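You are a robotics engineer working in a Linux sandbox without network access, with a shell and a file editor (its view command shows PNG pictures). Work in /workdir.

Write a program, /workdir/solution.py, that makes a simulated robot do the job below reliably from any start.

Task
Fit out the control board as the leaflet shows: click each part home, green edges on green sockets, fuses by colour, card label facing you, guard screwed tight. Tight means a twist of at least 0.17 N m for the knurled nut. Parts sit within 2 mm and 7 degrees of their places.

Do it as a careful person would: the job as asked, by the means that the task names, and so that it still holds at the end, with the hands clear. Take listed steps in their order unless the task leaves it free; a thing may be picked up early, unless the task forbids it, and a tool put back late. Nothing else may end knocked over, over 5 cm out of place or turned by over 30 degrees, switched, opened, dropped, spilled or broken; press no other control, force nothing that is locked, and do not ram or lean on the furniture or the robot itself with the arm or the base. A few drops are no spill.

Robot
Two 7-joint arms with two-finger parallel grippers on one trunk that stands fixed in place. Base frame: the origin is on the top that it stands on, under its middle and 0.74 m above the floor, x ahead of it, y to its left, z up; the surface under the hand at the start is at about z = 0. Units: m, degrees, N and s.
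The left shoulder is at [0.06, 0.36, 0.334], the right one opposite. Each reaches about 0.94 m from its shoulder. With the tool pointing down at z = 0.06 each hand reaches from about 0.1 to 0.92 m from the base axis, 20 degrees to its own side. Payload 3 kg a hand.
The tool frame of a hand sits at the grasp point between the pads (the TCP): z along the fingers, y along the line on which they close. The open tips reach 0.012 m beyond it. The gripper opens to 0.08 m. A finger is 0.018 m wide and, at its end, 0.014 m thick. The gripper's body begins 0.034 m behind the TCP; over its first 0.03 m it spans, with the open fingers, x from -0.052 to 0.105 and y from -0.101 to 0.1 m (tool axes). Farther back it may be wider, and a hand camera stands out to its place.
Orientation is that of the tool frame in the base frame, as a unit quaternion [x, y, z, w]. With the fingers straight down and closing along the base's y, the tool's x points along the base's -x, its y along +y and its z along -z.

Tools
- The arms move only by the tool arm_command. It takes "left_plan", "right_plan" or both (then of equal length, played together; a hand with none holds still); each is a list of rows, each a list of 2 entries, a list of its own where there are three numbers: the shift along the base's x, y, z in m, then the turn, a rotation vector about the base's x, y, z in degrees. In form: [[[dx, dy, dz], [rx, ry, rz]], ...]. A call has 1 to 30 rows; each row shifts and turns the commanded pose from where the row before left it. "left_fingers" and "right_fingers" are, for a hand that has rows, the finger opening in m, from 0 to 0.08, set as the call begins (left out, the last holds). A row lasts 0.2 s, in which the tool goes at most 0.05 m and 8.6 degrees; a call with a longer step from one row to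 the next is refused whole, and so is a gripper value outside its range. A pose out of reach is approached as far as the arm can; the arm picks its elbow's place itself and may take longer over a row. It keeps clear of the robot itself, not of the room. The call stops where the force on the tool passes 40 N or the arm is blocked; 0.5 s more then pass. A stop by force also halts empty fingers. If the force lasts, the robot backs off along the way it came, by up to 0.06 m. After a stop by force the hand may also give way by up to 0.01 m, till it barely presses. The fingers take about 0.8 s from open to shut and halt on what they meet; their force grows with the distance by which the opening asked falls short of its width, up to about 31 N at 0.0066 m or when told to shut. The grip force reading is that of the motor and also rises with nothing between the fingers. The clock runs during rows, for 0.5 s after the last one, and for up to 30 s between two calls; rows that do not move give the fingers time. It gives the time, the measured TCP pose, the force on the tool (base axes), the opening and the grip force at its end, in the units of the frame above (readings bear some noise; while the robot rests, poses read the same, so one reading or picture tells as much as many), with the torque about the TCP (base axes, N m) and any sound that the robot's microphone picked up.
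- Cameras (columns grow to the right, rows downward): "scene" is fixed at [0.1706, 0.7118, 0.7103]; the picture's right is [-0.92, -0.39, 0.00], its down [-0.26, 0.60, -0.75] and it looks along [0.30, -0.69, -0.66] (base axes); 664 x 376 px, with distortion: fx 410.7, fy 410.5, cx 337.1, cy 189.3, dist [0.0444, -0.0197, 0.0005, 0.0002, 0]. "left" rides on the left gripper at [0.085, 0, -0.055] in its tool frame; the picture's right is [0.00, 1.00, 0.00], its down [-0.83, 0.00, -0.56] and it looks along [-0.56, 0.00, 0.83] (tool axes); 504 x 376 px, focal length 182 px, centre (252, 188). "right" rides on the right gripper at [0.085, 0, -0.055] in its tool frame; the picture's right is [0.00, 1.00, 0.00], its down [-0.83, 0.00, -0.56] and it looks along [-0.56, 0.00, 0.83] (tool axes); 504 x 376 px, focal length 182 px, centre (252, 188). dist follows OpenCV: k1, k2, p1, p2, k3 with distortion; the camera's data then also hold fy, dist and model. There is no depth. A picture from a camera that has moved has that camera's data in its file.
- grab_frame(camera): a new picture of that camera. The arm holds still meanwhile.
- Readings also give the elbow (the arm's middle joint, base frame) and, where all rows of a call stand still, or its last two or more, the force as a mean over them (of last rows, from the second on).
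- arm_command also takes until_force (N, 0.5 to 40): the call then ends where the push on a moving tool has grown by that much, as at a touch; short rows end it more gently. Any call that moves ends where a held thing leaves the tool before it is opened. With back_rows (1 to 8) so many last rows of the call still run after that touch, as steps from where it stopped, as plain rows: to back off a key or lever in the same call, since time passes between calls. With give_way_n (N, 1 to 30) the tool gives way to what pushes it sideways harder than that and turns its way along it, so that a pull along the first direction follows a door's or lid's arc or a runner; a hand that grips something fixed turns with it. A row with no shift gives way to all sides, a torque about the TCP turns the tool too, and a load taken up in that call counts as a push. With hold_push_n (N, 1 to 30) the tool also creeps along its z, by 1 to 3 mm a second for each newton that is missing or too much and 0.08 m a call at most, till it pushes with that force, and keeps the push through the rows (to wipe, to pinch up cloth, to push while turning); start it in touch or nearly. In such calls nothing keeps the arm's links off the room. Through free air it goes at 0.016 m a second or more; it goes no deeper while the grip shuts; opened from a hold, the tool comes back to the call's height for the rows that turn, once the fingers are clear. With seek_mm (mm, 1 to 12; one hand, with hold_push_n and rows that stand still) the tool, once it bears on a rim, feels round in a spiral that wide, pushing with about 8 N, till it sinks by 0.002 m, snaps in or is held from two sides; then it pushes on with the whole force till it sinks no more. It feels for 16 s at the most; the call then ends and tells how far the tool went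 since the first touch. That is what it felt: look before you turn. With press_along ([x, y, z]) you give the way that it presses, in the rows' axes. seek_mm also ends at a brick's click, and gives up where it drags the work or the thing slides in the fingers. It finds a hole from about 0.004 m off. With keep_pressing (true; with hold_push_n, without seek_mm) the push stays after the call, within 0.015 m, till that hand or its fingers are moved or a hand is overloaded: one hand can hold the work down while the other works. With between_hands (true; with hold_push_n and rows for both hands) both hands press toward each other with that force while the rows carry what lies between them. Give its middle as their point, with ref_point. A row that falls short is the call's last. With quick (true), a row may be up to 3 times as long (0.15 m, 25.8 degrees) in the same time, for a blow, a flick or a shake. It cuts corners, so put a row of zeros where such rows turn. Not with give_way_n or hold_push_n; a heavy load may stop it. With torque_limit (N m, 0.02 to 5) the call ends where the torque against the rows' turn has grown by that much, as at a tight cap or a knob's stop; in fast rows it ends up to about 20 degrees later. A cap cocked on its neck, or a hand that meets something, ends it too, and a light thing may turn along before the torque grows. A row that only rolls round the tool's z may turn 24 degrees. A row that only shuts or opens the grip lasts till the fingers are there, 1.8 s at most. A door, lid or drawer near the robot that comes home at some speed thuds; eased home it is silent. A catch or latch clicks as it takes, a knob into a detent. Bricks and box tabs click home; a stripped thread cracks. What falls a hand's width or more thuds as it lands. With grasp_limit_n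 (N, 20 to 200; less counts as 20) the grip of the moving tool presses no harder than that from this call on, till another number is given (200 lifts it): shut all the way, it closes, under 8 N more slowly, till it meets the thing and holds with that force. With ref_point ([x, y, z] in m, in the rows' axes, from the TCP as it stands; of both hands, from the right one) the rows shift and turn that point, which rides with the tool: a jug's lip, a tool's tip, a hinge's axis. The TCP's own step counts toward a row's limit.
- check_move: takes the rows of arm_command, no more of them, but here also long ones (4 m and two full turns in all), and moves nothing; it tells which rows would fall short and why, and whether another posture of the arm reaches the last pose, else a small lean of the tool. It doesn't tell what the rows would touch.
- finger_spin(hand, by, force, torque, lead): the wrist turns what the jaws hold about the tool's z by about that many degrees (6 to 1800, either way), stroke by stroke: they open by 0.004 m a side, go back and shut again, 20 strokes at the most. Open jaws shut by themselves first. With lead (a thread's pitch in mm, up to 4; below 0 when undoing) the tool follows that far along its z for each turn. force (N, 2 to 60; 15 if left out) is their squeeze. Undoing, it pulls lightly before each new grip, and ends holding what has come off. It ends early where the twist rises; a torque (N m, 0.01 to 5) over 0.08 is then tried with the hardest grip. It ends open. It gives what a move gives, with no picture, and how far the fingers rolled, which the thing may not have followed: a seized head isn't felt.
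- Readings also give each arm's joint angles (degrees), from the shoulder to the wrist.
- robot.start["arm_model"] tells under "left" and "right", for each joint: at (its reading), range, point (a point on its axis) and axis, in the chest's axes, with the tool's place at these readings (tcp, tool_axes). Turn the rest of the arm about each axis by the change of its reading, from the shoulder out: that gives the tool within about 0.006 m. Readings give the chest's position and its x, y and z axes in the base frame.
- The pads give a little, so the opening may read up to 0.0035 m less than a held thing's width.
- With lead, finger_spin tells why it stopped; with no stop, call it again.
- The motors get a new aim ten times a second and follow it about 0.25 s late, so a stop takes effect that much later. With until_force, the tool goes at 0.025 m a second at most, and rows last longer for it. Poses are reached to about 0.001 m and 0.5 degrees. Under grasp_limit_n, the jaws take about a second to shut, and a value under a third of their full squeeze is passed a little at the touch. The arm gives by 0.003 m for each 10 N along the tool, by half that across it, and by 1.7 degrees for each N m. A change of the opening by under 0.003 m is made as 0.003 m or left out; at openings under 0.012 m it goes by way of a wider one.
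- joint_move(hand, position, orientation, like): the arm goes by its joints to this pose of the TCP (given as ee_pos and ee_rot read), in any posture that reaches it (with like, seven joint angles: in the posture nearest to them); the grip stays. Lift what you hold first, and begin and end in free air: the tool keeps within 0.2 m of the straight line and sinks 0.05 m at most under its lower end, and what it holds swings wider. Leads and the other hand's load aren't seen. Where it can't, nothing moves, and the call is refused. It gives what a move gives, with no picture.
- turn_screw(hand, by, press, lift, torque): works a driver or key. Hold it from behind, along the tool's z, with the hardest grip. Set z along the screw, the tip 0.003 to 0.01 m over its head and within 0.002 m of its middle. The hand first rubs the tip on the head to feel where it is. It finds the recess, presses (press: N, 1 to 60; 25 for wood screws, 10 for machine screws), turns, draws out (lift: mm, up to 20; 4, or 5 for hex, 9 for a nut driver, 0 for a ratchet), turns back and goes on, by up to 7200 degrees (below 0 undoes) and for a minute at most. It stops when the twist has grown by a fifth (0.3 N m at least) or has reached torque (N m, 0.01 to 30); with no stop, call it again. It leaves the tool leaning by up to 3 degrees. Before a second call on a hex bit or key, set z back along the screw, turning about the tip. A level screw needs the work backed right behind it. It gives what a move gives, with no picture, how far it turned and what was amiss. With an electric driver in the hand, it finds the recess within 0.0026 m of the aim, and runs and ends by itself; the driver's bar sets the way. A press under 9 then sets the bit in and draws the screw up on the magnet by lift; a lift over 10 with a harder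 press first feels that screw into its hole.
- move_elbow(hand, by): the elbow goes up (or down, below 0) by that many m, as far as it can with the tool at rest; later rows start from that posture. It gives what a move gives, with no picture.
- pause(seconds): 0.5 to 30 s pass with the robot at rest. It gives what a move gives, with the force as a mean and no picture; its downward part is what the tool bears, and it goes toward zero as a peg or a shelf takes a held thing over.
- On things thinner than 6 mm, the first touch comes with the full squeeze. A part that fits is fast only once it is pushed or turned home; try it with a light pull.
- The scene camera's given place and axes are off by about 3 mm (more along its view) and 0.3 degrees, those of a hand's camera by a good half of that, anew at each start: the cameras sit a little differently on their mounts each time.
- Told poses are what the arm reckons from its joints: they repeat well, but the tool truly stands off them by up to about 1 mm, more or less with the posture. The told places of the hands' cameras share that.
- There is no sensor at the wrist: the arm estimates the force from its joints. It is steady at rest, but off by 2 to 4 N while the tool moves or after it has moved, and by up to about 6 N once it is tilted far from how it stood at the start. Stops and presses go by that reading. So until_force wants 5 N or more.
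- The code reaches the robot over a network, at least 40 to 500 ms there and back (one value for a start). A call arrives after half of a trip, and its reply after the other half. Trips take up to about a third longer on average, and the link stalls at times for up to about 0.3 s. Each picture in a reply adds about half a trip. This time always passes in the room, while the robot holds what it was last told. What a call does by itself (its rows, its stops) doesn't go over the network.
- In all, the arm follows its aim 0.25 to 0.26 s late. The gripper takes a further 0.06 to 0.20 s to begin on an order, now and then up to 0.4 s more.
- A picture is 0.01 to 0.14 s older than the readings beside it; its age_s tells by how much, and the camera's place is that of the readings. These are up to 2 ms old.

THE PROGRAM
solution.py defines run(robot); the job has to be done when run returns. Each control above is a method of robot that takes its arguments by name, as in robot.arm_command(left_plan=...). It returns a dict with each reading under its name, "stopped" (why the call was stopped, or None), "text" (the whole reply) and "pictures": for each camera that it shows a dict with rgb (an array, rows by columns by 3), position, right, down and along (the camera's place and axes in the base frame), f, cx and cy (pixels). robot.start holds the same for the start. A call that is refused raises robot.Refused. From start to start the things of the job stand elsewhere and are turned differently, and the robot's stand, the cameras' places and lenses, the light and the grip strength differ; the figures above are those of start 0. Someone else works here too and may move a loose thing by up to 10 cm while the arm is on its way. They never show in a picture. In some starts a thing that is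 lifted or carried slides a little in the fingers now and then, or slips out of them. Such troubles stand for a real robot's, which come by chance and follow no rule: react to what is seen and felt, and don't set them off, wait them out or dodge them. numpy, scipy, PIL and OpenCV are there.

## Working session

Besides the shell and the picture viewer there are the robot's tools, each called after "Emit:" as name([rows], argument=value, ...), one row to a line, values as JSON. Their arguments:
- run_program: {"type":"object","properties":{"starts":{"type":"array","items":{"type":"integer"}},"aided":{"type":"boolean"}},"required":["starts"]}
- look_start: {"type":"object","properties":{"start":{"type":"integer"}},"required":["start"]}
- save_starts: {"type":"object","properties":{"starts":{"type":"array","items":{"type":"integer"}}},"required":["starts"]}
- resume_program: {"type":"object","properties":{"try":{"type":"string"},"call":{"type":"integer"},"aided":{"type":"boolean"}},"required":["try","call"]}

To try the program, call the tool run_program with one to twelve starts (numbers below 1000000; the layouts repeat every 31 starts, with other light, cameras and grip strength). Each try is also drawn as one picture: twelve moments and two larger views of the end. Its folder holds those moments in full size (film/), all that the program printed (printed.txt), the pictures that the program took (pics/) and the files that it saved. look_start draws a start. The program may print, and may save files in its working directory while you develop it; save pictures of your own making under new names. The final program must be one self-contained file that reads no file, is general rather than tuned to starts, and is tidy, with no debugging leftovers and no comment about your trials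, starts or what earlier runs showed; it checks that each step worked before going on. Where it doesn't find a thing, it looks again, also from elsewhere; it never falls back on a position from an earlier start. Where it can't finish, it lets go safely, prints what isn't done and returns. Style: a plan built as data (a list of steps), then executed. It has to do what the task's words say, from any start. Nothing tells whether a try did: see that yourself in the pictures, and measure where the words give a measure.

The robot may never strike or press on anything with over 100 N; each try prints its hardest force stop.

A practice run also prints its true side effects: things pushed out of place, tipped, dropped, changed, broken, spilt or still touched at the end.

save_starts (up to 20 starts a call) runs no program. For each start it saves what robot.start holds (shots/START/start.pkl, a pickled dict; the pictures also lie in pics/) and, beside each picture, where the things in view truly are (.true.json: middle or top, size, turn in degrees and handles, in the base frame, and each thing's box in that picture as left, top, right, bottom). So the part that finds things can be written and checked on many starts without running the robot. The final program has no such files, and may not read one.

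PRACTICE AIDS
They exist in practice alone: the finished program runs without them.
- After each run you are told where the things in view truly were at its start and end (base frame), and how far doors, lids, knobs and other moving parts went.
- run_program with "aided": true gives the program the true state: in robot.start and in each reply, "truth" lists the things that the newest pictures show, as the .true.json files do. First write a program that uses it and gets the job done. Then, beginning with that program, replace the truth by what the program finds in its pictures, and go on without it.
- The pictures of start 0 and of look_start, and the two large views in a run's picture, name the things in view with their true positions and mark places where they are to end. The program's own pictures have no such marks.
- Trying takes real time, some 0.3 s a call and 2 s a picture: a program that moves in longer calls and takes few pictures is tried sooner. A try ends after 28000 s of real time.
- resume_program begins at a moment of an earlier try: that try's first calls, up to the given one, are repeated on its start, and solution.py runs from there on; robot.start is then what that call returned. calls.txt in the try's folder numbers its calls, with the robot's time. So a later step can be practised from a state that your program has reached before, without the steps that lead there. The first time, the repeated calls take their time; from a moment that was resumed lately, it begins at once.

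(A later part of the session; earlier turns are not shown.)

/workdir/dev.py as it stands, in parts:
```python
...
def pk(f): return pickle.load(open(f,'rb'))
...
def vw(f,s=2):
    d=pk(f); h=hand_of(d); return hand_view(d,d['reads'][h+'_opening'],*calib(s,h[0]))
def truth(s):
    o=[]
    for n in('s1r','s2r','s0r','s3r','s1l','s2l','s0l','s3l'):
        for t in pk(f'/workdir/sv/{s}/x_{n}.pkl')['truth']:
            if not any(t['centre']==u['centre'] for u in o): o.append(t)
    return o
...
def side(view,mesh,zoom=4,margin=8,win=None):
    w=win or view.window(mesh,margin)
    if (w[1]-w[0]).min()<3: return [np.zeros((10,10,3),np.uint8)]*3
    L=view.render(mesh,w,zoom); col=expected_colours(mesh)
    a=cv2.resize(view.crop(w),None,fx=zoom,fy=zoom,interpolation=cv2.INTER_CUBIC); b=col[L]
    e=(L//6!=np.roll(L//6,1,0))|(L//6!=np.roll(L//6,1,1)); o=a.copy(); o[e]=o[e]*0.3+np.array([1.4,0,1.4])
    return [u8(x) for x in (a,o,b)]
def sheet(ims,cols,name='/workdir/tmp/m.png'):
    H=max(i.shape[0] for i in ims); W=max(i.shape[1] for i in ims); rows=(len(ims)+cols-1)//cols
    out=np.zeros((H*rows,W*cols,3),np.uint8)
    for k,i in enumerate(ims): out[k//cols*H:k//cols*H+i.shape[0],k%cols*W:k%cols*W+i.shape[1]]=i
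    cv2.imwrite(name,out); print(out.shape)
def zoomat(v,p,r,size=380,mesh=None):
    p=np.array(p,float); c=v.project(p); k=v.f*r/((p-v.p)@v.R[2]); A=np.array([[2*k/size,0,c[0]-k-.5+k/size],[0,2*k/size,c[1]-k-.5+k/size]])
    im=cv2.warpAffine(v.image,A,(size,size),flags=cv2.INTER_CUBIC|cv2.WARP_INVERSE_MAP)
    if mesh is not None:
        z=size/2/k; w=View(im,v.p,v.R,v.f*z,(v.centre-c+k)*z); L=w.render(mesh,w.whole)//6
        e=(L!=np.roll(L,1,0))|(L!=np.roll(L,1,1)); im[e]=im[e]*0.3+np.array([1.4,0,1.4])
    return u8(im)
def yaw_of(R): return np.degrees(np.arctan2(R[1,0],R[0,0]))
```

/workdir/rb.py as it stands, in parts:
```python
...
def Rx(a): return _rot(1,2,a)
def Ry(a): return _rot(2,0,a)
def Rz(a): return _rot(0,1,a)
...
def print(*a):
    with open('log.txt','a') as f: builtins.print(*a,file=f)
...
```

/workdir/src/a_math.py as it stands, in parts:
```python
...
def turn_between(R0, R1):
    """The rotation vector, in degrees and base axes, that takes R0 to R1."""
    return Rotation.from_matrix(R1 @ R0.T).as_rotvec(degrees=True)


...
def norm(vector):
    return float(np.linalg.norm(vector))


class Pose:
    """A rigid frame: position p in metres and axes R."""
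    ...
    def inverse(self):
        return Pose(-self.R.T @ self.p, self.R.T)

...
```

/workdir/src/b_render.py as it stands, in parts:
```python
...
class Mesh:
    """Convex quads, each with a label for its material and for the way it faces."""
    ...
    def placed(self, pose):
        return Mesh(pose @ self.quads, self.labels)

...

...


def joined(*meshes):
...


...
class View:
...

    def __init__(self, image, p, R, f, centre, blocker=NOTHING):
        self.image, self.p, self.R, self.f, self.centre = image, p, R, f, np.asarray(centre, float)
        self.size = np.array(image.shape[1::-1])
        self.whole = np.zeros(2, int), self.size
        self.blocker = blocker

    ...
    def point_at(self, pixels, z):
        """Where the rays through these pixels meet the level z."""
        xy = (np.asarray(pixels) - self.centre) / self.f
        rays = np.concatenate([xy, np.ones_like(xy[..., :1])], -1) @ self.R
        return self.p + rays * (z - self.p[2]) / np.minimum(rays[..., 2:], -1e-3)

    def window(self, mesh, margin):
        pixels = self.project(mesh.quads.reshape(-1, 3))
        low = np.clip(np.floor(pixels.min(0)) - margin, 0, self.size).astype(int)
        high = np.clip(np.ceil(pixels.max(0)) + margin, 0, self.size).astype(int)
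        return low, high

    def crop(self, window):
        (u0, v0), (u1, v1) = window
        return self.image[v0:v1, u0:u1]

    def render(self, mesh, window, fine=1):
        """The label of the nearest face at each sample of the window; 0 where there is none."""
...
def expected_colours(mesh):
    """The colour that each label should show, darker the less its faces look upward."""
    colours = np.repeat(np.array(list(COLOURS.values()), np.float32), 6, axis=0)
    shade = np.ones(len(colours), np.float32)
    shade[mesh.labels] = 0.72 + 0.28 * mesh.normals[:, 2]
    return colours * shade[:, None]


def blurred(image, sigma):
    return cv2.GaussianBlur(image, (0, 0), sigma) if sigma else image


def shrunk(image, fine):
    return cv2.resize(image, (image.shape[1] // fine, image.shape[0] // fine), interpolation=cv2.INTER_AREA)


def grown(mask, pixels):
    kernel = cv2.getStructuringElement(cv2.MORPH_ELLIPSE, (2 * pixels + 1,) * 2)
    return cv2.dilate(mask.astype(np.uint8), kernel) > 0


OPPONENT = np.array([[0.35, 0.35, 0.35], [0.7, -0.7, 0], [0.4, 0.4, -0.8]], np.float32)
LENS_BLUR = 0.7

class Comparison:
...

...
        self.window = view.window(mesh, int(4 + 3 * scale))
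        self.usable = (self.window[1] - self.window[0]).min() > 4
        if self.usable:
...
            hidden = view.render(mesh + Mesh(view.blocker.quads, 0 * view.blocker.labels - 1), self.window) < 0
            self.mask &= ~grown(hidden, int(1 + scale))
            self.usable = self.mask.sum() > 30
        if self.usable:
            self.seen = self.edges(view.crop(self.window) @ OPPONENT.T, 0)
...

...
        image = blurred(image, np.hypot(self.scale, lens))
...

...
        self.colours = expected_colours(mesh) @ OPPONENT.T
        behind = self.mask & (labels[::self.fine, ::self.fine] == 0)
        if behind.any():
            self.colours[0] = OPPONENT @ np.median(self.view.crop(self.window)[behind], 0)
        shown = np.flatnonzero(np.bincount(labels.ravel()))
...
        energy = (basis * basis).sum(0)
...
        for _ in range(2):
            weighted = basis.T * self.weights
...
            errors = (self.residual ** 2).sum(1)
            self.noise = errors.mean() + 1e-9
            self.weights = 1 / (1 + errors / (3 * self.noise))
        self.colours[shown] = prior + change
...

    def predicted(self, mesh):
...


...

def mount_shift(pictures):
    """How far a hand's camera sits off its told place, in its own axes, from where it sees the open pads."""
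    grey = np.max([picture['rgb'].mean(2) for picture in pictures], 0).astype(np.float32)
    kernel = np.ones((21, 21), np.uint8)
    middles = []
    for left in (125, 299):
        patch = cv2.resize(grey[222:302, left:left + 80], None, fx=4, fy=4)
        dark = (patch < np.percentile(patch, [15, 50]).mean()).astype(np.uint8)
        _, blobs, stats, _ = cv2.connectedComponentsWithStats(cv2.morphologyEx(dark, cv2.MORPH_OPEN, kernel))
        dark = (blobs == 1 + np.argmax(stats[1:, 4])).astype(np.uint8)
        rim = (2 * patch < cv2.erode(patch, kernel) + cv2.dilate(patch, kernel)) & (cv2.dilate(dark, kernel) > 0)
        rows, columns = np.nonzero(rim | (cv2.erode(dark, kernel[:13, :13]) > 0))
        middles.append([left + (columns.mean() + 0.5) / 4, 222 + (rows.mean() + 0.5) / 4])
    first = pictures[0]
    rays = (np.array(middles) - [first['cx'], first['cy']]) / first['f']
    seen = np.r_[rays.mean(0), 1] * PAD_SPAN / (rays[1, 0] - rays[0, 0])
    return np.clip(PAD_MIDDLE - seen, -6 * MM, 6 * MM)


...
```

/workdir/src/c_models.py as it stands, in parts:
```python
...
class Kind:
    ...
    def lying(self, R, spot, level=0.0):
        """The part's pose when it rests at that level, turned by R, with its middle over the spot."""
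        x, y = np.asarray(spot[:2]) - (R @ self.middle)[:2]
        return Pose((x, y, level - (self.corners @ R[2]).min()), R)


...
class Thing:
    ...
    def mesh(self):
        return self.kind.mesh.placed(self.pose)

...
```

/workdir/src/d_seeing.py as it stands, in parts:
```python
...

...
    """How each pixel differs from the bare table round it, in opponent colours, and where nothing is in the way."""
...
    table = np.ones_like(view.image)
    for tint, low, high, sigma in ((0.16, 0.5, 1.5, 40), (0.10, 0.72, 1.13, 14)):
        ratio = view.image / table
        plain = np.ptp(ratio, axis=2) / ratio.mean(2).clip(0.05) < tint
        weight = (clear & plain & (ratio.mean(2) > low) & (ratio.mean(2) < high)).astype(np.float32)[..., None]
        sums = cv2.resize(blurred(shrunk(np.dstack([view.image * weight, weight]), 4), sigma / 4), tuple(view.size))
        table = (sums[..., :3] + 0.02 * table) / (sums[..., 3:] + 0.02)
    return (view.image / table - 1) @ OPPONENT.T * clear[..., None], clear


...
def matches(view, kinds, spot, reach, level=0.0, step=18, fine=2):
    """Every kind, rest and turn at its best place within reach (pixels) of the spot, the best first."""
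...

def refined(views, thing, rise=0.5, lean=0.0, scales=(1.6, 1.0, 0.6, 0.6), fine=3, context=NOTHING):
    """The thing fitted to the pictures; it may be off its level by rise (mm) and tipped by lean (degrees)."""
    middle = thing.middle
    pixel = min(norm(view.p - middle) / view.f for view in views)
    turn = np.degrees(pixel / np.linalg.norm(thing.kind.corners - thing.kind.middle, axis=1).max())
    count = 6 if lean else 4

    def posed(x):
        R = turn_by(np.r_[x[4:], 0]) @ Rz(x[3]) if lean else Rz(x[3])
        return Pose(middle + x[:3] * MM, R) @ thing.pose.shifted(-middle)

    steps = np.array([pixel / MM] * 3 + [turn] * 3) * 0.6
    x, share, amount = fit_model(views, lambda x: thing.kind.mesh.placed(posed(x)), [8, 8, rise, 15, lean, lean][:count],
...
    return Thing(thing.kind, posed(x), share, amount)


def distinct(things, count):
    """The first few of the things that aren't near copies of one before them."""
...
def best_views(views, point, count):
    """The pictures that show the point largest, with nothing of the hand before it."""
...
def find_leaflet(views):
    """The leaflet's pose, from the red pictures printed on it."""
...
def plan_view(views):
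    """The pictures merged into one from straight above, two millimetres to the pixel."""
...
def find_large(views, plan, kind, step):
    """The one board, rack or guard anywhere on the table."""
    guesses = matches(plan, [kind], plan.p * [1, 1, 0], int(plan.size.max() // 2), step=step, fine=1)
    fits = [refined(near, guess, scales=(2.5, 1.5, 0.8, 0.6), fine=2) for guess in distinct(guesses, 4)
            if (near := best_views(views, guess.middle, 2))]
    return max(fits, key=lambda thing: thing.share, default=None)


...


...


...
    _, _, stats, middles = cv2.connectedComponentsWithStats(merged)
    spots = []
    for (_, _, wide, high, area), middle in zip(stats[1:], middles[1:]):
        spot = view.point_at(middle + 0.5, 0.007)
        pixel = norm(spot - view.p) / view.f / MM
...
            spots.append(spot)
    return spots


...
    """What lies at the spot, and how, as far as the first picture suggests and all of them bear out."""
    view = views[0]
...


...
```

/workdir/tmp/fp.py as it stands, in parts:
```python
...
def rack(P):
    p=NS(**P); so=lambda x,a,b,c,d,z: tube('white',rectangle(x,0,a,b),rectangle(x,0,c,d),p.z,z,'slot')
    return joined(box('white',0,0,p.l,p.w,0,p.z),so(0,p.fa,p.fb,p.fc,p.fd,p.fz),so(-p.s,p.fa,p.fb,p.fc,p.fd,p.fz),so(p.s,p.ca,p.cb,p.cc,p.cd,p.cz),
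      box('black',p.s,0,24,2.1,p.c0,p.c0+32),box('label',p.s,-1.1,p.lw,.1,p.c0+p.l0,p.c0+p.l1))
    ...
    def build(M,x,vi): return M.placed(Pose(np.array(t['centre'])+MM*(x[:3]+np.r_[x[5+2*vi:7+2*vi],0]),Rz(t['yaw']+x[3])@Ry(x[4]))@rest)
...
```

```bash
cd /workdir; python - <<'EOF'
s=open('/workdir/src/b_render.py').read()
a=s.index("class Comparison:"); b=s.index("def mount_shift")
s=s[:a]+'''class Comparison:
    """One picture against a model and its surroundings, edge by edge, with the model's colours fitted to it."""

    def __init__(self, view, mesh, context, scale, fine):
        self.view, self.context, self.scale, self.fine = view, context, scale, fine
        self.window = view.window(mesh, int(4 + 3 * scale))
        self.usable = (self.window[1] - self.window[0]).min() > 4
        if self.usable:
            self.mask = grown(view.render(mesh, self.window) > 0, int(2 + 1.5 * scale))
            hidden = view.render(mesh + Mesh(view.blocker.quads, 0 * view.blocker.labels - 1), self.window) < 0
            self.mask &= ~grown(hidden, int(1 + scale))
            self.usable = self.mask.sum() > 30
        if self.usable:
            self.seen = self.edges(view.crop(self.window) @ OPPONENT.T, 0)
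            self.misfit = self.fit_colours(mesh + context)

    def edges(self, image, lens=LENS_BLUR):
        image = blurred(image, np.hypot(self.scale, lens))
        return (image - blurred(image, 2.0 + 1.5 * self.scale))[self.mask]

    def fit_colours(self, mesh):
        """Fits each label's colour, within reason, and returns what is left unexplained."""
        labels = self.view.render(mesh, self.window, self.fine)
        self.colours = expected_colours(mesh) @ OPPONENT.T
        behind = self.mask & (labels[::self.fine, ::self.fine] == 0)
        if behind.any():
            self.colours[0] = OPPONENT @ np.median(self.view.crop(self.window)[behind], 0)
        shown = np.flatnonzero(np.bincount(labels.ravel()))
        basis = np.stack([self.edges(shrunk((labels == k).astype(np.float32), self.fine)) for k in shown], 1)
        guess = basis @ self.colours[shown]
        prior = self.colours[shown] * np.clip((guess * self.seen).sum() / ((guess * guess).sum() + 1e-9), 0.5, 1.5)
        energy = (basis * basis).sum(0)
        stiffness = 0.15 * energy + 0.01 * energy.mean() + 1e-4
        self.weights = np.ones(len(basis), np.float32)
        for _ in range(2):
            weighted = basis.T * self.weights
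            change = np.linalg.solve(weighted @ basis + np.diag(stiffness), weighted @ (self.seen - basis @ prior))
            self.residual = self.seen - basis @ (prior + change)
            errors = (self.residual ** 2).sum(1)
            self.noise = errors.mean() + 1e-9
            self.weights = 1 / (1 + errors / (3 * self.noise))
        self.colours[shown] = prior + change
        return errors.sum() + stiffness @ (change ** 2).sum(1)

    def predicted(self, mesh):
        image = np.take(self.colours, self.view.render(mesh + self.context, self.window, self.fine), axis=0)
        return self.edges(shrunk(image, self.fine))


def fit_model(views, build, spread, steps, scales, fine=3, context=NOTHING):
    """Finds the offsets x at which the mesh build(x) lies on the pictures.

    spread tells how far each offset is expected to go, and steps moves it by about half a pixel.
    Returns x, and the share and the amount of the edges there that only the mesh explains."""
    x = np.zeros(len(spread))
    for scale in scales:
        compared = [Comparison(view, build(x), context, scale, min(fine, 2) if scale > 1 else fine) for view in views]
        compared = [c for c in compared if c.usable]
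        if not compared:
            return x, 0.0, 0.0
        H = np.diag(1 / np.square(spread))
        g = -H @ x
        nudged = [(build(x + step), build(x - step), 2 * step.sum()) for step in np.diag(steps)]
        for c in compared:
            J = np.stack([(c.predicted(ahead) - c.predicted(behind)).ravel() / span for ahead, behind, span in nudged])
            weighted = J * np.repeat(c.weights, 3) / (c.noise * 6 * (1 + scale ** 2))
            H, g = H + weighted @ J.T, g + weighted @ c.residual.ravel()
        change = np.linalg.solve(H, g)
        x = x + 1.2 * change / max(1, np.abs(change / steps).max() / (3 + 3 * scale))
    without = sum(c.fit_colours(context) for c in compared)
    amount = without - sum(c.misfit for c in compared)
    return x, amount / without, amount


'''+s[b:]
s=s.replace('''def joined(*meshes):
    return sum(meshes[1:], meshes[0])
''','''NOTHING = Mesh(np.zeros((0, 4, 3)), np.zeros(0, int))


def joined(*meshes):
    return sum(meshes, NOTHING)
''')
s=s.replace("blocker=None):","blocker=NOTHING):")
open('/workdir/src/b_render.py','w').write(s)

s=open('/workdir/src/d_seeing.py').read()
s=s.replace("scales=(1.6, 1.0, 0.6, 0.6), fine=3):","scales=(1.6, 1.0, 0.6, 0.6), fine=3, context=NOTHING):").replace("steps[:count], scales, fine)","steps[:count], scales, fine, context)")
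s=s.replace('''def contrast(view, others=None):''','''def contrast(view, others):''').replace("    blocker = view.blocker if others is None else view.blocker + others\n    clear = ~grown(view.render(blocker, view.whole) > 0, 4)","    clear = ~grown(view.render(view.blocker + others, view.whole) > 0, 4)").replace("    light = view.image.mean(2, keepdims=True) + 1e-3\n","")
a=s.index("def oddness")
s=s[:a]+'''def coloured(view):
    return np.hypot(view.seen[..., 1], view.seen[..., 2]) > 0.13


def covered(view, mesh, margin):
    return grown(view.render(mesh, view.whole) > 0, margin)


def small_spots(view, mask):
    """The middles of the mask's patches that have about the size of a part."""
    merged = cv2.morphologyEx(mask.astype(np.uint8), cv2.MORPH_CLOSE, np.ones((3, 3), np.uint8))
    _, _, stats, middles = cv2.connectedComponentsWithStats(merged)
    spots = []
    for (_, _, wide, high, area), middle in zip(stats[1:], middles[1:]):
        spot = view.point_at(middle + 0.5, 0.007)
        pixel = norm(spot - view.p) / view.f / MM
        if area * pixel ** 2 > 35 and max(wide, high) * pixel < 80:
            spots.append(spot)
    return spots


def recognised(views, kinds, spot, level=0.0, context=NOTHING, count=4, reach=0.012):
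    """What lies at the spot, and how, as far as the first picture suggests and all of them bear out."""
    view = views[0]
    guesses = distinct(matches(view, kinds, spot, int(reach * view.f / norm(view.p - spot)) + 1, level), count)
    rise, lean = (3.0, 8.0) if level else (0.5, 0.0)
    fits = [refined(views, guess, rise, lean, context=context) for guess in guesses]
    return max(fits, key=lambda thing: thing.amount, default=None)


def card_in_rack(views, rack):
    """The card upright in either end slot, its label to either side."""
    fits = [refined(views, Thing(CARD, pose @ at(50, 0, RACK_FLOOR, Rz(turn))), scales=(0.8, 0.6), context=RACK.placed(pose))
            for pose in (rack.pose, rack.pose @ Pose(R=Rz(180))) for turn in (0, 180)]
    return max(fits, key=lambda thing: thing.amount)
'''
open('/workdir/src/d_seeing.py','w').write(s)
EOF
cat > tmp/t2.py <<'EOF'
exec(open('/workdir/dev.py').read())
for s in range(int(sys.argv[1]),31,int(sys.argv[2])):
    t0=time.time()
    V=[vw(f'sv/{s}/x_s{k}{c}.pkl',s) for k in range(4) for c in 'lr']; T=[t for t in truth(s) if t['centre'][1]>-.55]
    L=find_leaflet(V)
    for v in V: v.seen,v.clear=contrast(v,ROBOT_BODY+LEAFLET.placed(L))
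    plan=plan_view(V); odd=coloured(plan); dark=(plan.seen[...,0]<-.45)|(plan.seen[...,0]>.45)
    B=find_large(V,plan,BOARD_KIND,8); plan.clear&=~covered(plan,B.mesh,3)
    G=find_large(V,plan,GUARD,6); plan.clear&=~covered(plan,G.mesh,2)
    big=cv2.morphologyEx(odd.astype(np.uint8),cv2.MORPH_OPEN,np.ones((25,3),np.uint8)); plan.clear&=~grown(big,10)
    K=find_large(V,plan,RACK_KIND,6); t=[t for t in T if t['name']=='slot rack'][0]
    C=card_in_rack(best_views(V,K.middle,4),K); tc=[t for t in T if t['name']=='memory card'][0]
    o=f"{s} rack {norm((K.middle-t['centre'])[:2])*1e3:.0f} {K.share:.2f} card {((C.middle-tc['centre'])*1e3).round()} {(yaw_of(C.pose.R)-tc['yaw']+180)%360-180:.0f} {C.share:.2f} |"
    mask=(odd|dark&~covered(plan,K.mesh+C.mesh,4))&plan.clear; t1=time.time(); left=[t for t in T if t['name'] in('fuse','stepper driver','knurled nut','wireless module')]; ok=[]
    for sp in small_spots(plan,mask):
        near=best_views(V,sp,3)
        if not near: continue
        q=K.pose.inverse()@sp; on=abs(q[0])<.08 and abs(q[1])<.02
        th=recognised(near,SMALL_KINDS,sp,RACK_FLOOR*MM*on,K.mesh if on else NOTHING)
        t=min(T,key=lambda t:norm((t['centre']-th.middle)[:2])); e=norm((t['centre']-th.middle)[:2])*1e3
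        if e>15: o+=f" EXTRA {th.kind.name} {th.middle[:2].round(2)} {th.share:.2f};"; continue
        if t in left: left.remove(t)
        R=th.pose.R; good=th.kind.name.endswith(t['name']); 
        if good and t['name']=='stepper driver': dy=norm(turn_between(R,Rz(t['yaw'])@Ry(105)@Rz(180)))
        elif good and t['name']=='fuse': dy=np.degrees(np.arccos(np.clip(R[:,2]@(Rz(t['yaw'])@Rx(t['tilt']))[:,2],-1,1)))
        elif good and t['name']=='wireless module': dy=norm(turn_between(R,Rz(t['yaw'])))
        else: dy=np.degrees(np.arccos(R[2,2].clip(-1,1)))
        if not good or dy>12 or e>3.5: o+=f" BAD {t['name']} {t['centre']} as {th.kind.name} e{e:.0f} r{dy:.0f} {th.share:.2f};"
        else: ok.append(th.share)
    print(o,'missed',[(t['name'],t['centre']) for t in left],'min share %.2f'%min(ok),'t %.0f %.0f'%(t1-t0,time.time()-t1),flush=True)
EOF
export OMP_NUM_THREADS=1; (python tmp/t2.py 0 2 > tmp/o0.txt 2>&1 & python tmp/t2.py 1 2 > tmp/o1.txt 2>&1; wait); cat tmp/o0.txt tmp/o1.txt
```

```text
0 rack 0 0.40 card [-0.  1.  0.] 0 0.72 | BAD stepper driver [0.236, 0.237, 0.008] as stepper driver e1 r180 0.68; EXTRA stepper driver [0.33 0.61] 0.31; BAD clamp knob [0.32, 0.668, 0.099] as wireless module e10 r180 0.43; BAD stepper driver [0.323, 0.319, 0.008] as stepper driver e10 r177 0.52; BAD stepper driver [0.383, 0.353, 0.008] as stepper driver e1 r180 0.81; EXTRA blue fuse [ 0.46 -0.58] -10.17; EXTRA stepper driver [ 0.56 -0.16] 0.43; EXTRA stepper driver [ 0.59 -0.59] -4.08; EXTRA wireless module [ 0.57 -0.15] 0.60; EXTRA blue fuse [ 0.65 -0.6 ] -9.85; missed [] min share 0.55 t 14 22
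2 rack 0 0.47 card [ 1.  0. -0.] -1 0.79 | BAD stepper driver [0.248, 0.232, 0.008] as stepper driver e2 r180 0.66; BAD stepper driver [0.458, 0.268, 0.008] as blue fuse e8 r88 0.65; EXTRA stepper driver [ 0.53 -0.29] 0.59; EXTRA wireless module [ 0.56 -0.3 ] 0.40; missed [] min share 0.75 t 14 15
4 rack 1 0.22 card [-0.  1.  0.] -1 0.51 | EXTRA wireless module [0.21 0.65] 0.39; EXTRA stepper driver [0.22 0.59] 0.42; EXTRA blue fuse [ 0.35 -0.59] -1.41; BAD stepper driver [0.36, 0.291, 0.008] as stepper driver e2 r180 0.73; EXTRA blue fuse [ 0.41 -0.56] 0.34; EXTRA blue fuse [ 0.44 -0.6 ] -1.58; EXTRA blue fuse [ 0.45 -0.56] 0.33; EXTRA blue fuse [ 0.44 -0.6 ] -1.68; EXTRA blue fuse [ 0.46 -0.56] 0.31; missed [] min share 0.60 t 13 22
6 rack 0 0.36 card [ 0.  0. -1.] -1 0.64 | EXTRA stepper driver [ 0.19 -0.57] 0.52; BAD stepper driver [0.195, 0.201, 0.008] as stepper driver e1 r180 0.75; EXTRA blue fuse [ 0.23 -0.54] -2.86; EXTRA blue fuse [ 0.23 -0.56] -3.77; EXTRA wireless module [ 0.35 -0.18] 0.35; BAD stepper driver [0.368, 0.432, 0.008] as blue fuse e6 r87 0.23; EXTRA stepper driver [ 0.4  -0.19] 0.26; EXTRA stepper driver [ 0.4  -0.56] -2.60; EXTRA blue fuse [ 0.45 -0.58] -3.47; EXTRA stepper driver [ 0.48 -0.48] -3.05; EXTRA blue fuse [ 0.5  -0.49] -5.16; EXTRA stepper driver [ 0.6 -0.6] -1.49; missed [] min share 0.59 t 14 22
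8 rack 1 0.41 card [-1. -1. -1.] -1 0.67 | EXTRA blue fuse [ 0.26 -0.59] -5.08; EXTRA stepper driver [0.3  0.62] 0.54; EXTRA wireless module [ 0.39 -0.11] 0.34; BAD driver guard [0.388, -0.133, 0.005] as wireless module e4 r88 0.33; EXTRA wireless module [ 0.4  -0.16] 0.24; EXTRA blue fuse [ 0.41 -0.19] 0.37; EXTRA blue fuse [ 0.42 -0.59] -5.56; missed [] min share 0.61 t 12 20
10 rack 1 0.32 card [ 1.  1. -1.] -1 0.56 | EXTRA blue fuse [ 0.15 -0.58] -24.02; EXTRA wireless module [0.32 0.6 ] 0.20; EXTRA stepper driver [ 0.34 -0.56] 0.15; EXTRA blue fuse [ 0.38 -0.6 ] -5.63; BAD stepper driver [0.393, 0.253, 0.008] as stepper driver e4 r88 0.37; EXTRA stepper driver [ 0.61 -0.59] -6.07; EXTRA stepper driver [ 0.64 -0.58] -4.85; missed [] min share 0.58 t 12 17
12 rack 1 0.50 card [ 0.  1. -0.] 1 0.63 | EXTRA stepper driver [ 0.09 -0.58] 0.12; EXTRA yellow fuse [ 0.13 -0.56] -0.35; EXTRA blue fuse [ 0.15 -0.58] -10.91; BAD stepper driver [0.163, 0.255, 0.008] as stepper driver e2 r180 0.76; BAD stepper driver [0.183, 0.4, 0.008] as stepper driver e7 r88 0.51; BAD knurled nut [0.196, 0.064, 0.007] as stepper driver e7 r180 0.39; EXTRA stepper driver [ 0.23 -0.08] -0.04; BAD slot rack [0.24, -0.126, 0.009] as stepper driver e6 r176 0.07; EXTRA stepper driver [ 0.23 -0.08] 0.12; BAD knurled nut [0.374, -0.057, 0.007] as stepper driver e6 r180 0.38; BAD stepper driver [0.374, 0.406, 0.008] as stepper driver e2 r180 0.79; BAD stepper driver [0.397, 0.113, 0.008] as blue fuse e9 r88 0.27; EXTRA blue fuse [ 0.49 -0.57] 0.34; EXTRA stepper driver [ 0.52 -0.59] -6.64; missed [] min share 0.76 t 12 22
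14 rack 1 0.43 card [ 0.  0. -1.] -0 0.77 | EXTRA blue fuse [ 0.2  -0.61] 0.51; BAD stepper driver [0.227, 0.359, 0.008] as stepper driver e1 r180 0.81; EXTRA stepper driver [0.33 0.65] 0.23; EXTRA stepper driver [ 0.37 -0.55] -2.06; EXTRA blue fuse [ 0.41 -0.61] -2.56; EXTRA wireless module [ 0.41 -0.16] 0.26; EXTRA stepper driver [ 0.46 -0.54] -2.29; EXTRA blue fuse [ 0.41 -0.59] -2.72; EXTRA stepper driver [ 0.43 -0.58] -2.34; EXTRA blue fuse [ 0.45 -0.6 ] -2.76; EXTRA stepper driver [ 0.67 -0.58] -0.98; missed [] min share 0.62 t 12 22
16 rack 1 0.36 card [ 1. -1.  0.] 0 0.79 | BAD stepper driver [0.235, 0.195, 0.008] as stepper driver e1 r180 0.83; BAD stepper driver [0.353, 0.075, 0.008] as stepper driver e1 r180 0.64; EXTRA wireless module [ 0.37 -0.14] 0.28; EXTRA wireless module [ 0.38 -0.16] 0.28; missed [('knurled nut', [0.068, -0.041, 0.007])] min share 0.65 t 12 13
18 rack 1 0.27 card [ 1. -1.  0.] 2 0.69 | EXTRA stepper driver [0.33 0.5 ] 0.36; BAD stepper driver [0.331, 0.199, 0.008] as stepper driver e1 r180 0.79; BAD stepper driver [0.502, 0.241, 0.008] as stepper driver e1 r180 0.77; missed [] min share 0.66 t 13 14
20 rack 1 0.42 card [ 1. -1. -0.] 2 0.80 | EXTRA wireless module [0.32 0.5 ] 0.19; EXTRA knurled nut [ 0.4  -0.23] 0.24; EXTRA stepper driver [ 0.41 -0.2 ] 0.33; missed [] min share 0.48 t 12 15
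22 rack 0 0.44 card [ 1.  1. -1.] -1 0.71 | EXTRA yellow fuse [ 0.17 -0.57] 0.14; EXTRA stepper driver [ 0.19 -0.56] 0.53; EXTRA stepper driver [ 0.19 -0.58] 0.41; EXTRA blue fuse [ 0.23 -0.55] -8.48; EXTRA stepper driver [ 0.32 -0.53] 0.52; EXTRA blue fuse [ 0.4  -0.55] -4.65; EXTRA stepper driver [ 0.44 -0.55] -6.23; EXTRA blue fuse [ 0.51 -0.5 ] -11.19; EXTRA stepper driver [ 0.58 -0.59] -3.96; missed [] min share 0.64 t 12 20
24 rack 1 0.45 card [-0.  1. -0.] -1 0.69 | BAD stepper driver [0.307, 0.147, 0.008] as stepper driver e3 r180 0.28; EXTRA stepper driver [0.32 0.5 ] 0.32; missed [] min share 0.57 t 13 13
26 rack 1 0.25 card [-1.  1. -0.] 1 0.72 | EXTRA stepper driver [ 0.43 -0.09] 0.43; BAD stepper driver [0.43, -0.015, 0.008] as stepper driver e1 r180 0.68; EXTRA stepper driver [ 0.43 -0.12] 0.29; EXTRA stepper driver [ 0.45 -0.21] 0.27; BAD driver guard [0.427, -0.151, 0.005] as stepper driver e9 r105 0.31; EXTRA stepper driver [ 0.44 -0.18] 0.42; missed [] min share 0.55 t 12 16
28 rack 1 0.47 card [-1.  1. -1.] -1 0.74 | EXTRA stepper driver [0.3  0.67] 0.58; EXTRA stepper driver [ 0.54 -0.51] 0.09; missed [] min share 0.71 t 12 13
30 rack 1 0.34 card [0. 0. 0.] -1 0.74 | BAD wireless module [0.108, 0.237, 0.007] as wireless module e6 r180 0.37; BAD fuse [0.104, -0.112, 0.005] as blue fuse e1 r15 0.38; BAD stepper driver [0.148, 0.141, 0.008] as stepper driver e0 r180 0.79; BAD stepper driver [0.224, 0.239, 0.008] as stepper driver e0 r180 0.82; BAD knurled nut [0.258, -0.077, 0.007] as stepper driver e5 r180 0.34; BAD stepper driver [0.283, 0.367, 0.008] as blue fuse e6 r88 0.47; EXTRA stepper driver [0.3  0.62] 0.60; EXTRA stepper driver [0.31 0.64] 0.50; EXTRA stepper driver [0.32 0.59] 0.38; EXTRA wireless module [ 0.35 -0.2 ] 0.28; EXTRA wireless module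 [ 0.36 -0.17] 0.27; BAD stepper driver [0.379, 0.301, 0.008] as stepper driver e1 r180 0.82; BAD stepper driver [0.434, 0.22, 0.008] as stepper driver e1 r180 0.87; missed [] min share 0.72 t 12 18
1 rack 2 0.34 card [ 1.  1. -0.] 1 0.85 | EXTRA yellow fuse [ 0.06 -0.52] 0.40; BAD stepper driver [0.18, 0.119, 0.008] as stepper driver e2 r180 0.76; EXTRA blue fuse [ 0.19 -0.61] 0.57; BAD stepper driver [0.206, 0.207, 0.008] as stepper driver e1 r180 0.83; EXTRA blue fuse [ 0.23 -0.59] -1.85; EXTRA stepper driver [ 0.25 -0.54] -0.33; BAD stepper driver [0.32, 0.337, 0.008] as stepper driver e9 r105 0.54; BAD stepper driver [0.4, 0.266, 0.008] as blue fuse e8 r88 0.45; EXTRA knurled nut [ 0.4  -0.18] 0.30; EXTRA knurled nut [ 0.4  -0.15] 0.21; BAD driver guard [0.407, -0.123, 0.005] as knurled nut e2 r90 0.23; EXTRA stepper driver [ 0.42 -0.1 ] 0.31; EXTRA blue fuse [ 0.42 -0.07] 0.31; EXTRA stepper driver [ 0.63 -0.59] -0.83; missed [] min share 0.69 t 14 23
3 rack 1 0.45 card [-1. -1. -0.] 1 0.78 | BAD stepper driver [0.217, 0.072, 0.008] as stepper driver e1 r180 0.72; BAD knurled nut [0.236, -0.102, 0.007] as stepper driver e9 r180 0.22; BAD stepper driver [0.326, 0.292, 0.008] as stepper driver e11 r105 0.56; EXTRA wireless module [ 0.37 -0.22] 0.29; BAD driver guard [0.361, -0.188, 0.005] as wireless module e13 r88 0.30; EXTRA wireless module [ 0.37 -0.17] 0.30; EXTRA wireless module [ 0.37 -0.13] 0.39; missed [] min share 0.57 t 14 18
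5 rack 3 0.29 card [ 0.  2. -0.] 1 0.79 | BAD stepper driver [0.166, -0.058, 0.008] as stepper driver e1 r180 0.61; BAD knurled nut [0.303, -0.265, 0.007] as stepper driver e7 r180 0.30; EXTRA wireless module [0.32 0.5 ] 0.25; EXTRA wireless module [ 0.36 -0.43] 0.22; EXTRA stepper driver [ 0.41 -0.42] 0.27; missed [] min share 0.68 t 13 18
7 rack 1 0.54 card [-0.  1. -0.] 1 0.57 | EXTRA stepper driver [0.28 0.66] 0.26; EXTRA stepper driver [ 0.34 -0.57] -1.56; EXTRA stepper driver [ 0.38 -0.57] -1.48; EXTRA stepper driver [ 0.37 -0.55] -1.32; EXTRA blue fuse [ 0.39 -0.15] 0.34; EXTRA knurled nut [ 0.38 -0.18] 0.28; EXTRA stepper driver [ 0.38 -0.55] -1.24; EXTRA stepper driver [ 0.39 -0.57] -1.21; EXTRA stepper driver [ 0.55 -0.02] 0.31; EXTRA stepper driver [ 0.65 -0.59] -0.36; missed [] min share 0.53 t 14 23
9 rack 0 0.46 card [-0. -0. -0.] 0 0.78 | EXTRA yellow fuse [ 0.06 -0.57] 0.57; EXTRA stepper driver [0.33 0.6 ] 0.23; EXTRA wireless module [ 0.36 -0.09] 0.31; EXTRA blue fuse [ 0.38 -0.12] 0.32; BAD driver guard [0.369, -0.15, 0.005] as blue fuse e12 r0 0.28; EXTRA wireless module [ 0.38 -0.19] 0.28; EXTRA stepper driver [ 0.38 -0.22] 0.30; BAD stepper driver [0.451, 0.017, 0.008] as stepper driver e2 r87 0.41; BAD stepper driver [0.46, 0.122, 0.008] as stepper driver e2 r75 0.34; missed [] min share 0.59 t 12 19
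11 rack 1 0.33 card [1. 1. 1.] -1 0.71 | BAD stepper driver [0.079, 0.038, 0.008] as stepper driver e2 r180 0.58; BAD driver guard [0.365, -0.231, 0.005] as wireless module e6 r88 0.25; EXTRA blue fuse [ 0.38 -0.2 ] 0.36; EXTRA knurled nut [ 0.36 -0.18] 0.21; BAD stepper driver [0.394, 0.033, 0.008] as stepper driver e1 r180 0.75; BAD stepper driver [0.399, 0.188, 0.008] as stepper driver e1 r180 0.69; missed [] min share 0.64 t 12 13
13 rack 1 0.37 card [ 1.  1. -1.] -1 0.72 | EXTRA stepper driver [ 0.19 -0.56] 0.53; EXTRA blue fuse [ 0.23 -0.54] -6.05; EXTRA wireless module [ 0.27 -0.53] 0.46; BAD knurled nut [0.262, -0.186, 0.007] as stepper driver e6 r180 0.25; EXTRA wireless module [ 0.4 -0.1] 0.29; EXTRA blue fuse [ 0.45 -0.52] -18.87; EXTRA stepper driver [ 0.5  -0.51] -12.16; EXTRA stepper driver [ 0.53 -0.55] -0.99; missed [] min share 0.55 t 13 19
15 rack 1 0.45 card [ 1. -1.  0.] 1 0.74 | BAD stepper driver [0.107, 0.211, 0.008] as stepper driver e1 r180 0.74; BAD stepper driver [0.215, 0.166, 0.008] as stepper driver e12 r146 0.21; EXTRA knurled nut [ 0.39 -0.18] 0.14; EXTRA knurled nut [ 0.39 -0.21] 0.35; BAD driver guard [0.397, -0.236, 0.005] as knurled nut e1 r90 0.36; EXTRA wireless module [ 0.39 -0.27] 0.33; EXTRA wireless module [ 0.41 -0.29] 0.40; EXTRA wireless module [ 0.41 -0.29] 0.41; BAD stepper driver [0.448, 0.021, 0.008] as stepper driver e1 r180 0.73; missed [] min share 0.64 t 12 17
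17 rack 1 0.28 card [-1. -0. -0.] 1 0.76 | BAD stepper driver [0.149, 0.076, 0.008] as stepper driver e1 r180 0.61; BAD knurled nut [0.27, 0.199, 0.007] as stepper driver e5 r180 0.24; BAD knurled nut [0.403, -0.24, 0.007] as stepper driver e5 r180 0.36; missed [] min share 0.61 t 12 11
19 rack 2 0.23 card [-1.  1.  0.] 0 0.61 | EXTRA stepper driver [ 0.19 -0.57] 0.43; EXTRA stepper driver [ 0.2  -0.57] 0.26; EXTRA blue fuse [ 0.24 -0.59] -1.29; EXTRA stepper driver [ 0.44 -0.58] -0.77; EXTRA stepper driver [ 0.62 -0.59] -0.61; EXTRA blue fuse [ 0.61 -0.57] -1.90; EXTRA stepper driver [ 0.64 -0.6 ] -0.51; missed [] min share 0.59 t 12 18
21 rack 1 0.20 card [-0.  1.  0.] -0 0.67 | BAD knurled nut [0.257, -0.153, 0.007] as stepper driver e7 r180 0.24; EXTRA stepper driver [0.32 0.6 ] 0.25; EXTRA blue fuse [ 0.47 -0.59] -16.27; EXTRA stepper driver [ 0.53 -0.58] -11.01; EXTRA wireless module [ 0.53 -0.25] 0.31; EXTRA wireless module [ 0.54 -0.23] 0.33; BAD driver guard [0.538, -0.198, 0.005] as wireless module e8 r88 0.32; EXTRA wireless module [ 0.56 -0.18] 0.59; missed [] min share 0.60 t 12 17
23 rack 1 0.48 card [ 1.  1. -1.] -1 0.60 | EXTRA stepper driver [ 0.21 -0.14] 0.31; EXTRA blue fuse [ 0.2 -0.1] 0.25; BAD knurled nut [0.213, 0.094, 0.007] as stepper driver e5 r180 0.34; EXTRA wireless module [ 0.23 -0.12] 0.29; EXTRA blue fuse [ 0.25 -0.6 ] -6.62; BAD driver guard [0.513, -0.241, 0.005] as wireless module e8 r88 0.36; EXTRA wireless module [ 0.54 -0.22] 0.35; EXTRA wireless module [ 0.55 -0.2 ] 0.43; missed [] min share 0.55 t 12 22
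25 rack 2 0.38 card [ 1.  0. -1.] -0 0.85 | EXTRA stepper driver [0.32 0.5 ] 0.39; EXTRA wireless module [0.36 0.54] 0.59; BAD knurled nut [0.417, 0.053, 0.007] as yellow fuse e2 r87 0.31; BAD stepper driver [0.459, -0.01, 0.008] as stepper driver e1 r180 0.78; BAD stepper driver [0.539, 0.209, 0.008] as stepper driver e1 r179 0.73; missed [] min share 0.66 t 13 13
27 rack 1 0.54 card [ 0.  0. -1.] 0 0.83 | EXTRA stepper driver [0.32 0.5 ] 0.37; BAD stepper driver [0.371, 0.323, 0.008] as stepper driver e6 r105 0.48; BAD stepper driver [0.456, 0.013, 0.008] as stepper driver e8 r135 0.39; BAD stepper driver [0.501, 0.194, 0.008] as stepper driver e0 r180 0.76; missed [] min share 0.46 t 12 12
29 rack 1 0.50 card [ 1.  0. -0.] 1 0.86 | BAD stepper driver [0.118, 0.183, 0.008] as blue fuse e7 r88 0.29; BAD knurled nut [0.218, -0.053, 0.007] as stepper driver e7 r180 0.35; BAD knurled nut [0.284, -0.389, 0.007] as stepper driver e6 r180 0.27; EXTRA stepper driver [0.32 0.49] 0.38; BAD stepper driver [0.385, 0.269, 0.008] as stepper driver e1 r180 0.84; BAD stepper driver [0.385, 0.269, 0.008] as stepper driver e1 r180 0.84; EXTRA stepper driver [ 0.41 -0.23] 0.30; missed [] min share 0.70 t 12 15
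```

```bash
cd /workdir; cat >> dev.py <<'EOF'
def survey_views(s):
    import os
    V=[vw(f'/workdir/sv/{s}/x_s{k}{c}.pkl',s) for k in range(4) for c in 'lr']; f=f'/workdir/tmp/leaf{s}.pkl'
    if not os.path.exists(f): L=find_leaflet(V); pickle.dump((L.p,L.R),open(f,'wb'))
    L=Pose(*pk(f))
    for v in V: v.seen,v.clear=contrast(v,ROBOT_BODY+LEAFLET.placed(L))
    return V,L
EOF
cat > tmp/t3.py <<'EOF'
exec(open('/workdir/dev.py').read())
ims=[]
for s,c in ((30,(0.434,0.22)),(30,(0.148,0.141)),(16,(0.235,0.195)),(1,(0.206,0.207)),(30,(0.283,0.367)),(1,(0.32,0.337)),(9,(0.451,0.017)),(17,(0.27,0.199)),(29,(0.218,-0.053)),(30,(0.108,0.237)),(30,(0.104,-0.112)),(4,(0.098,-0.074))):
    V,L=survey_views(s); t=min(truth(s),key=lambda t:norm(np.array(t['centre'][:2])-c)); sp=np.array(t['centre'])
    near=best_views(V,sp,3)
    m=DRIVER.mesh.placed(DRIVER.lying(Rz(t['yaw'])@Ry(105)@Rz(180),sp)) if t['name'].startswith('step') else None
    ims.append(np.hstack([zoomat(near[0],sp,.025,170),zoomat(near[1],sp,.025,170),zoomat(near[0],sp,.025,170,m)]))
sheet(ims,3)
EOF
python tmp/t3.py
```

```text
(680, 1530, 3)
```

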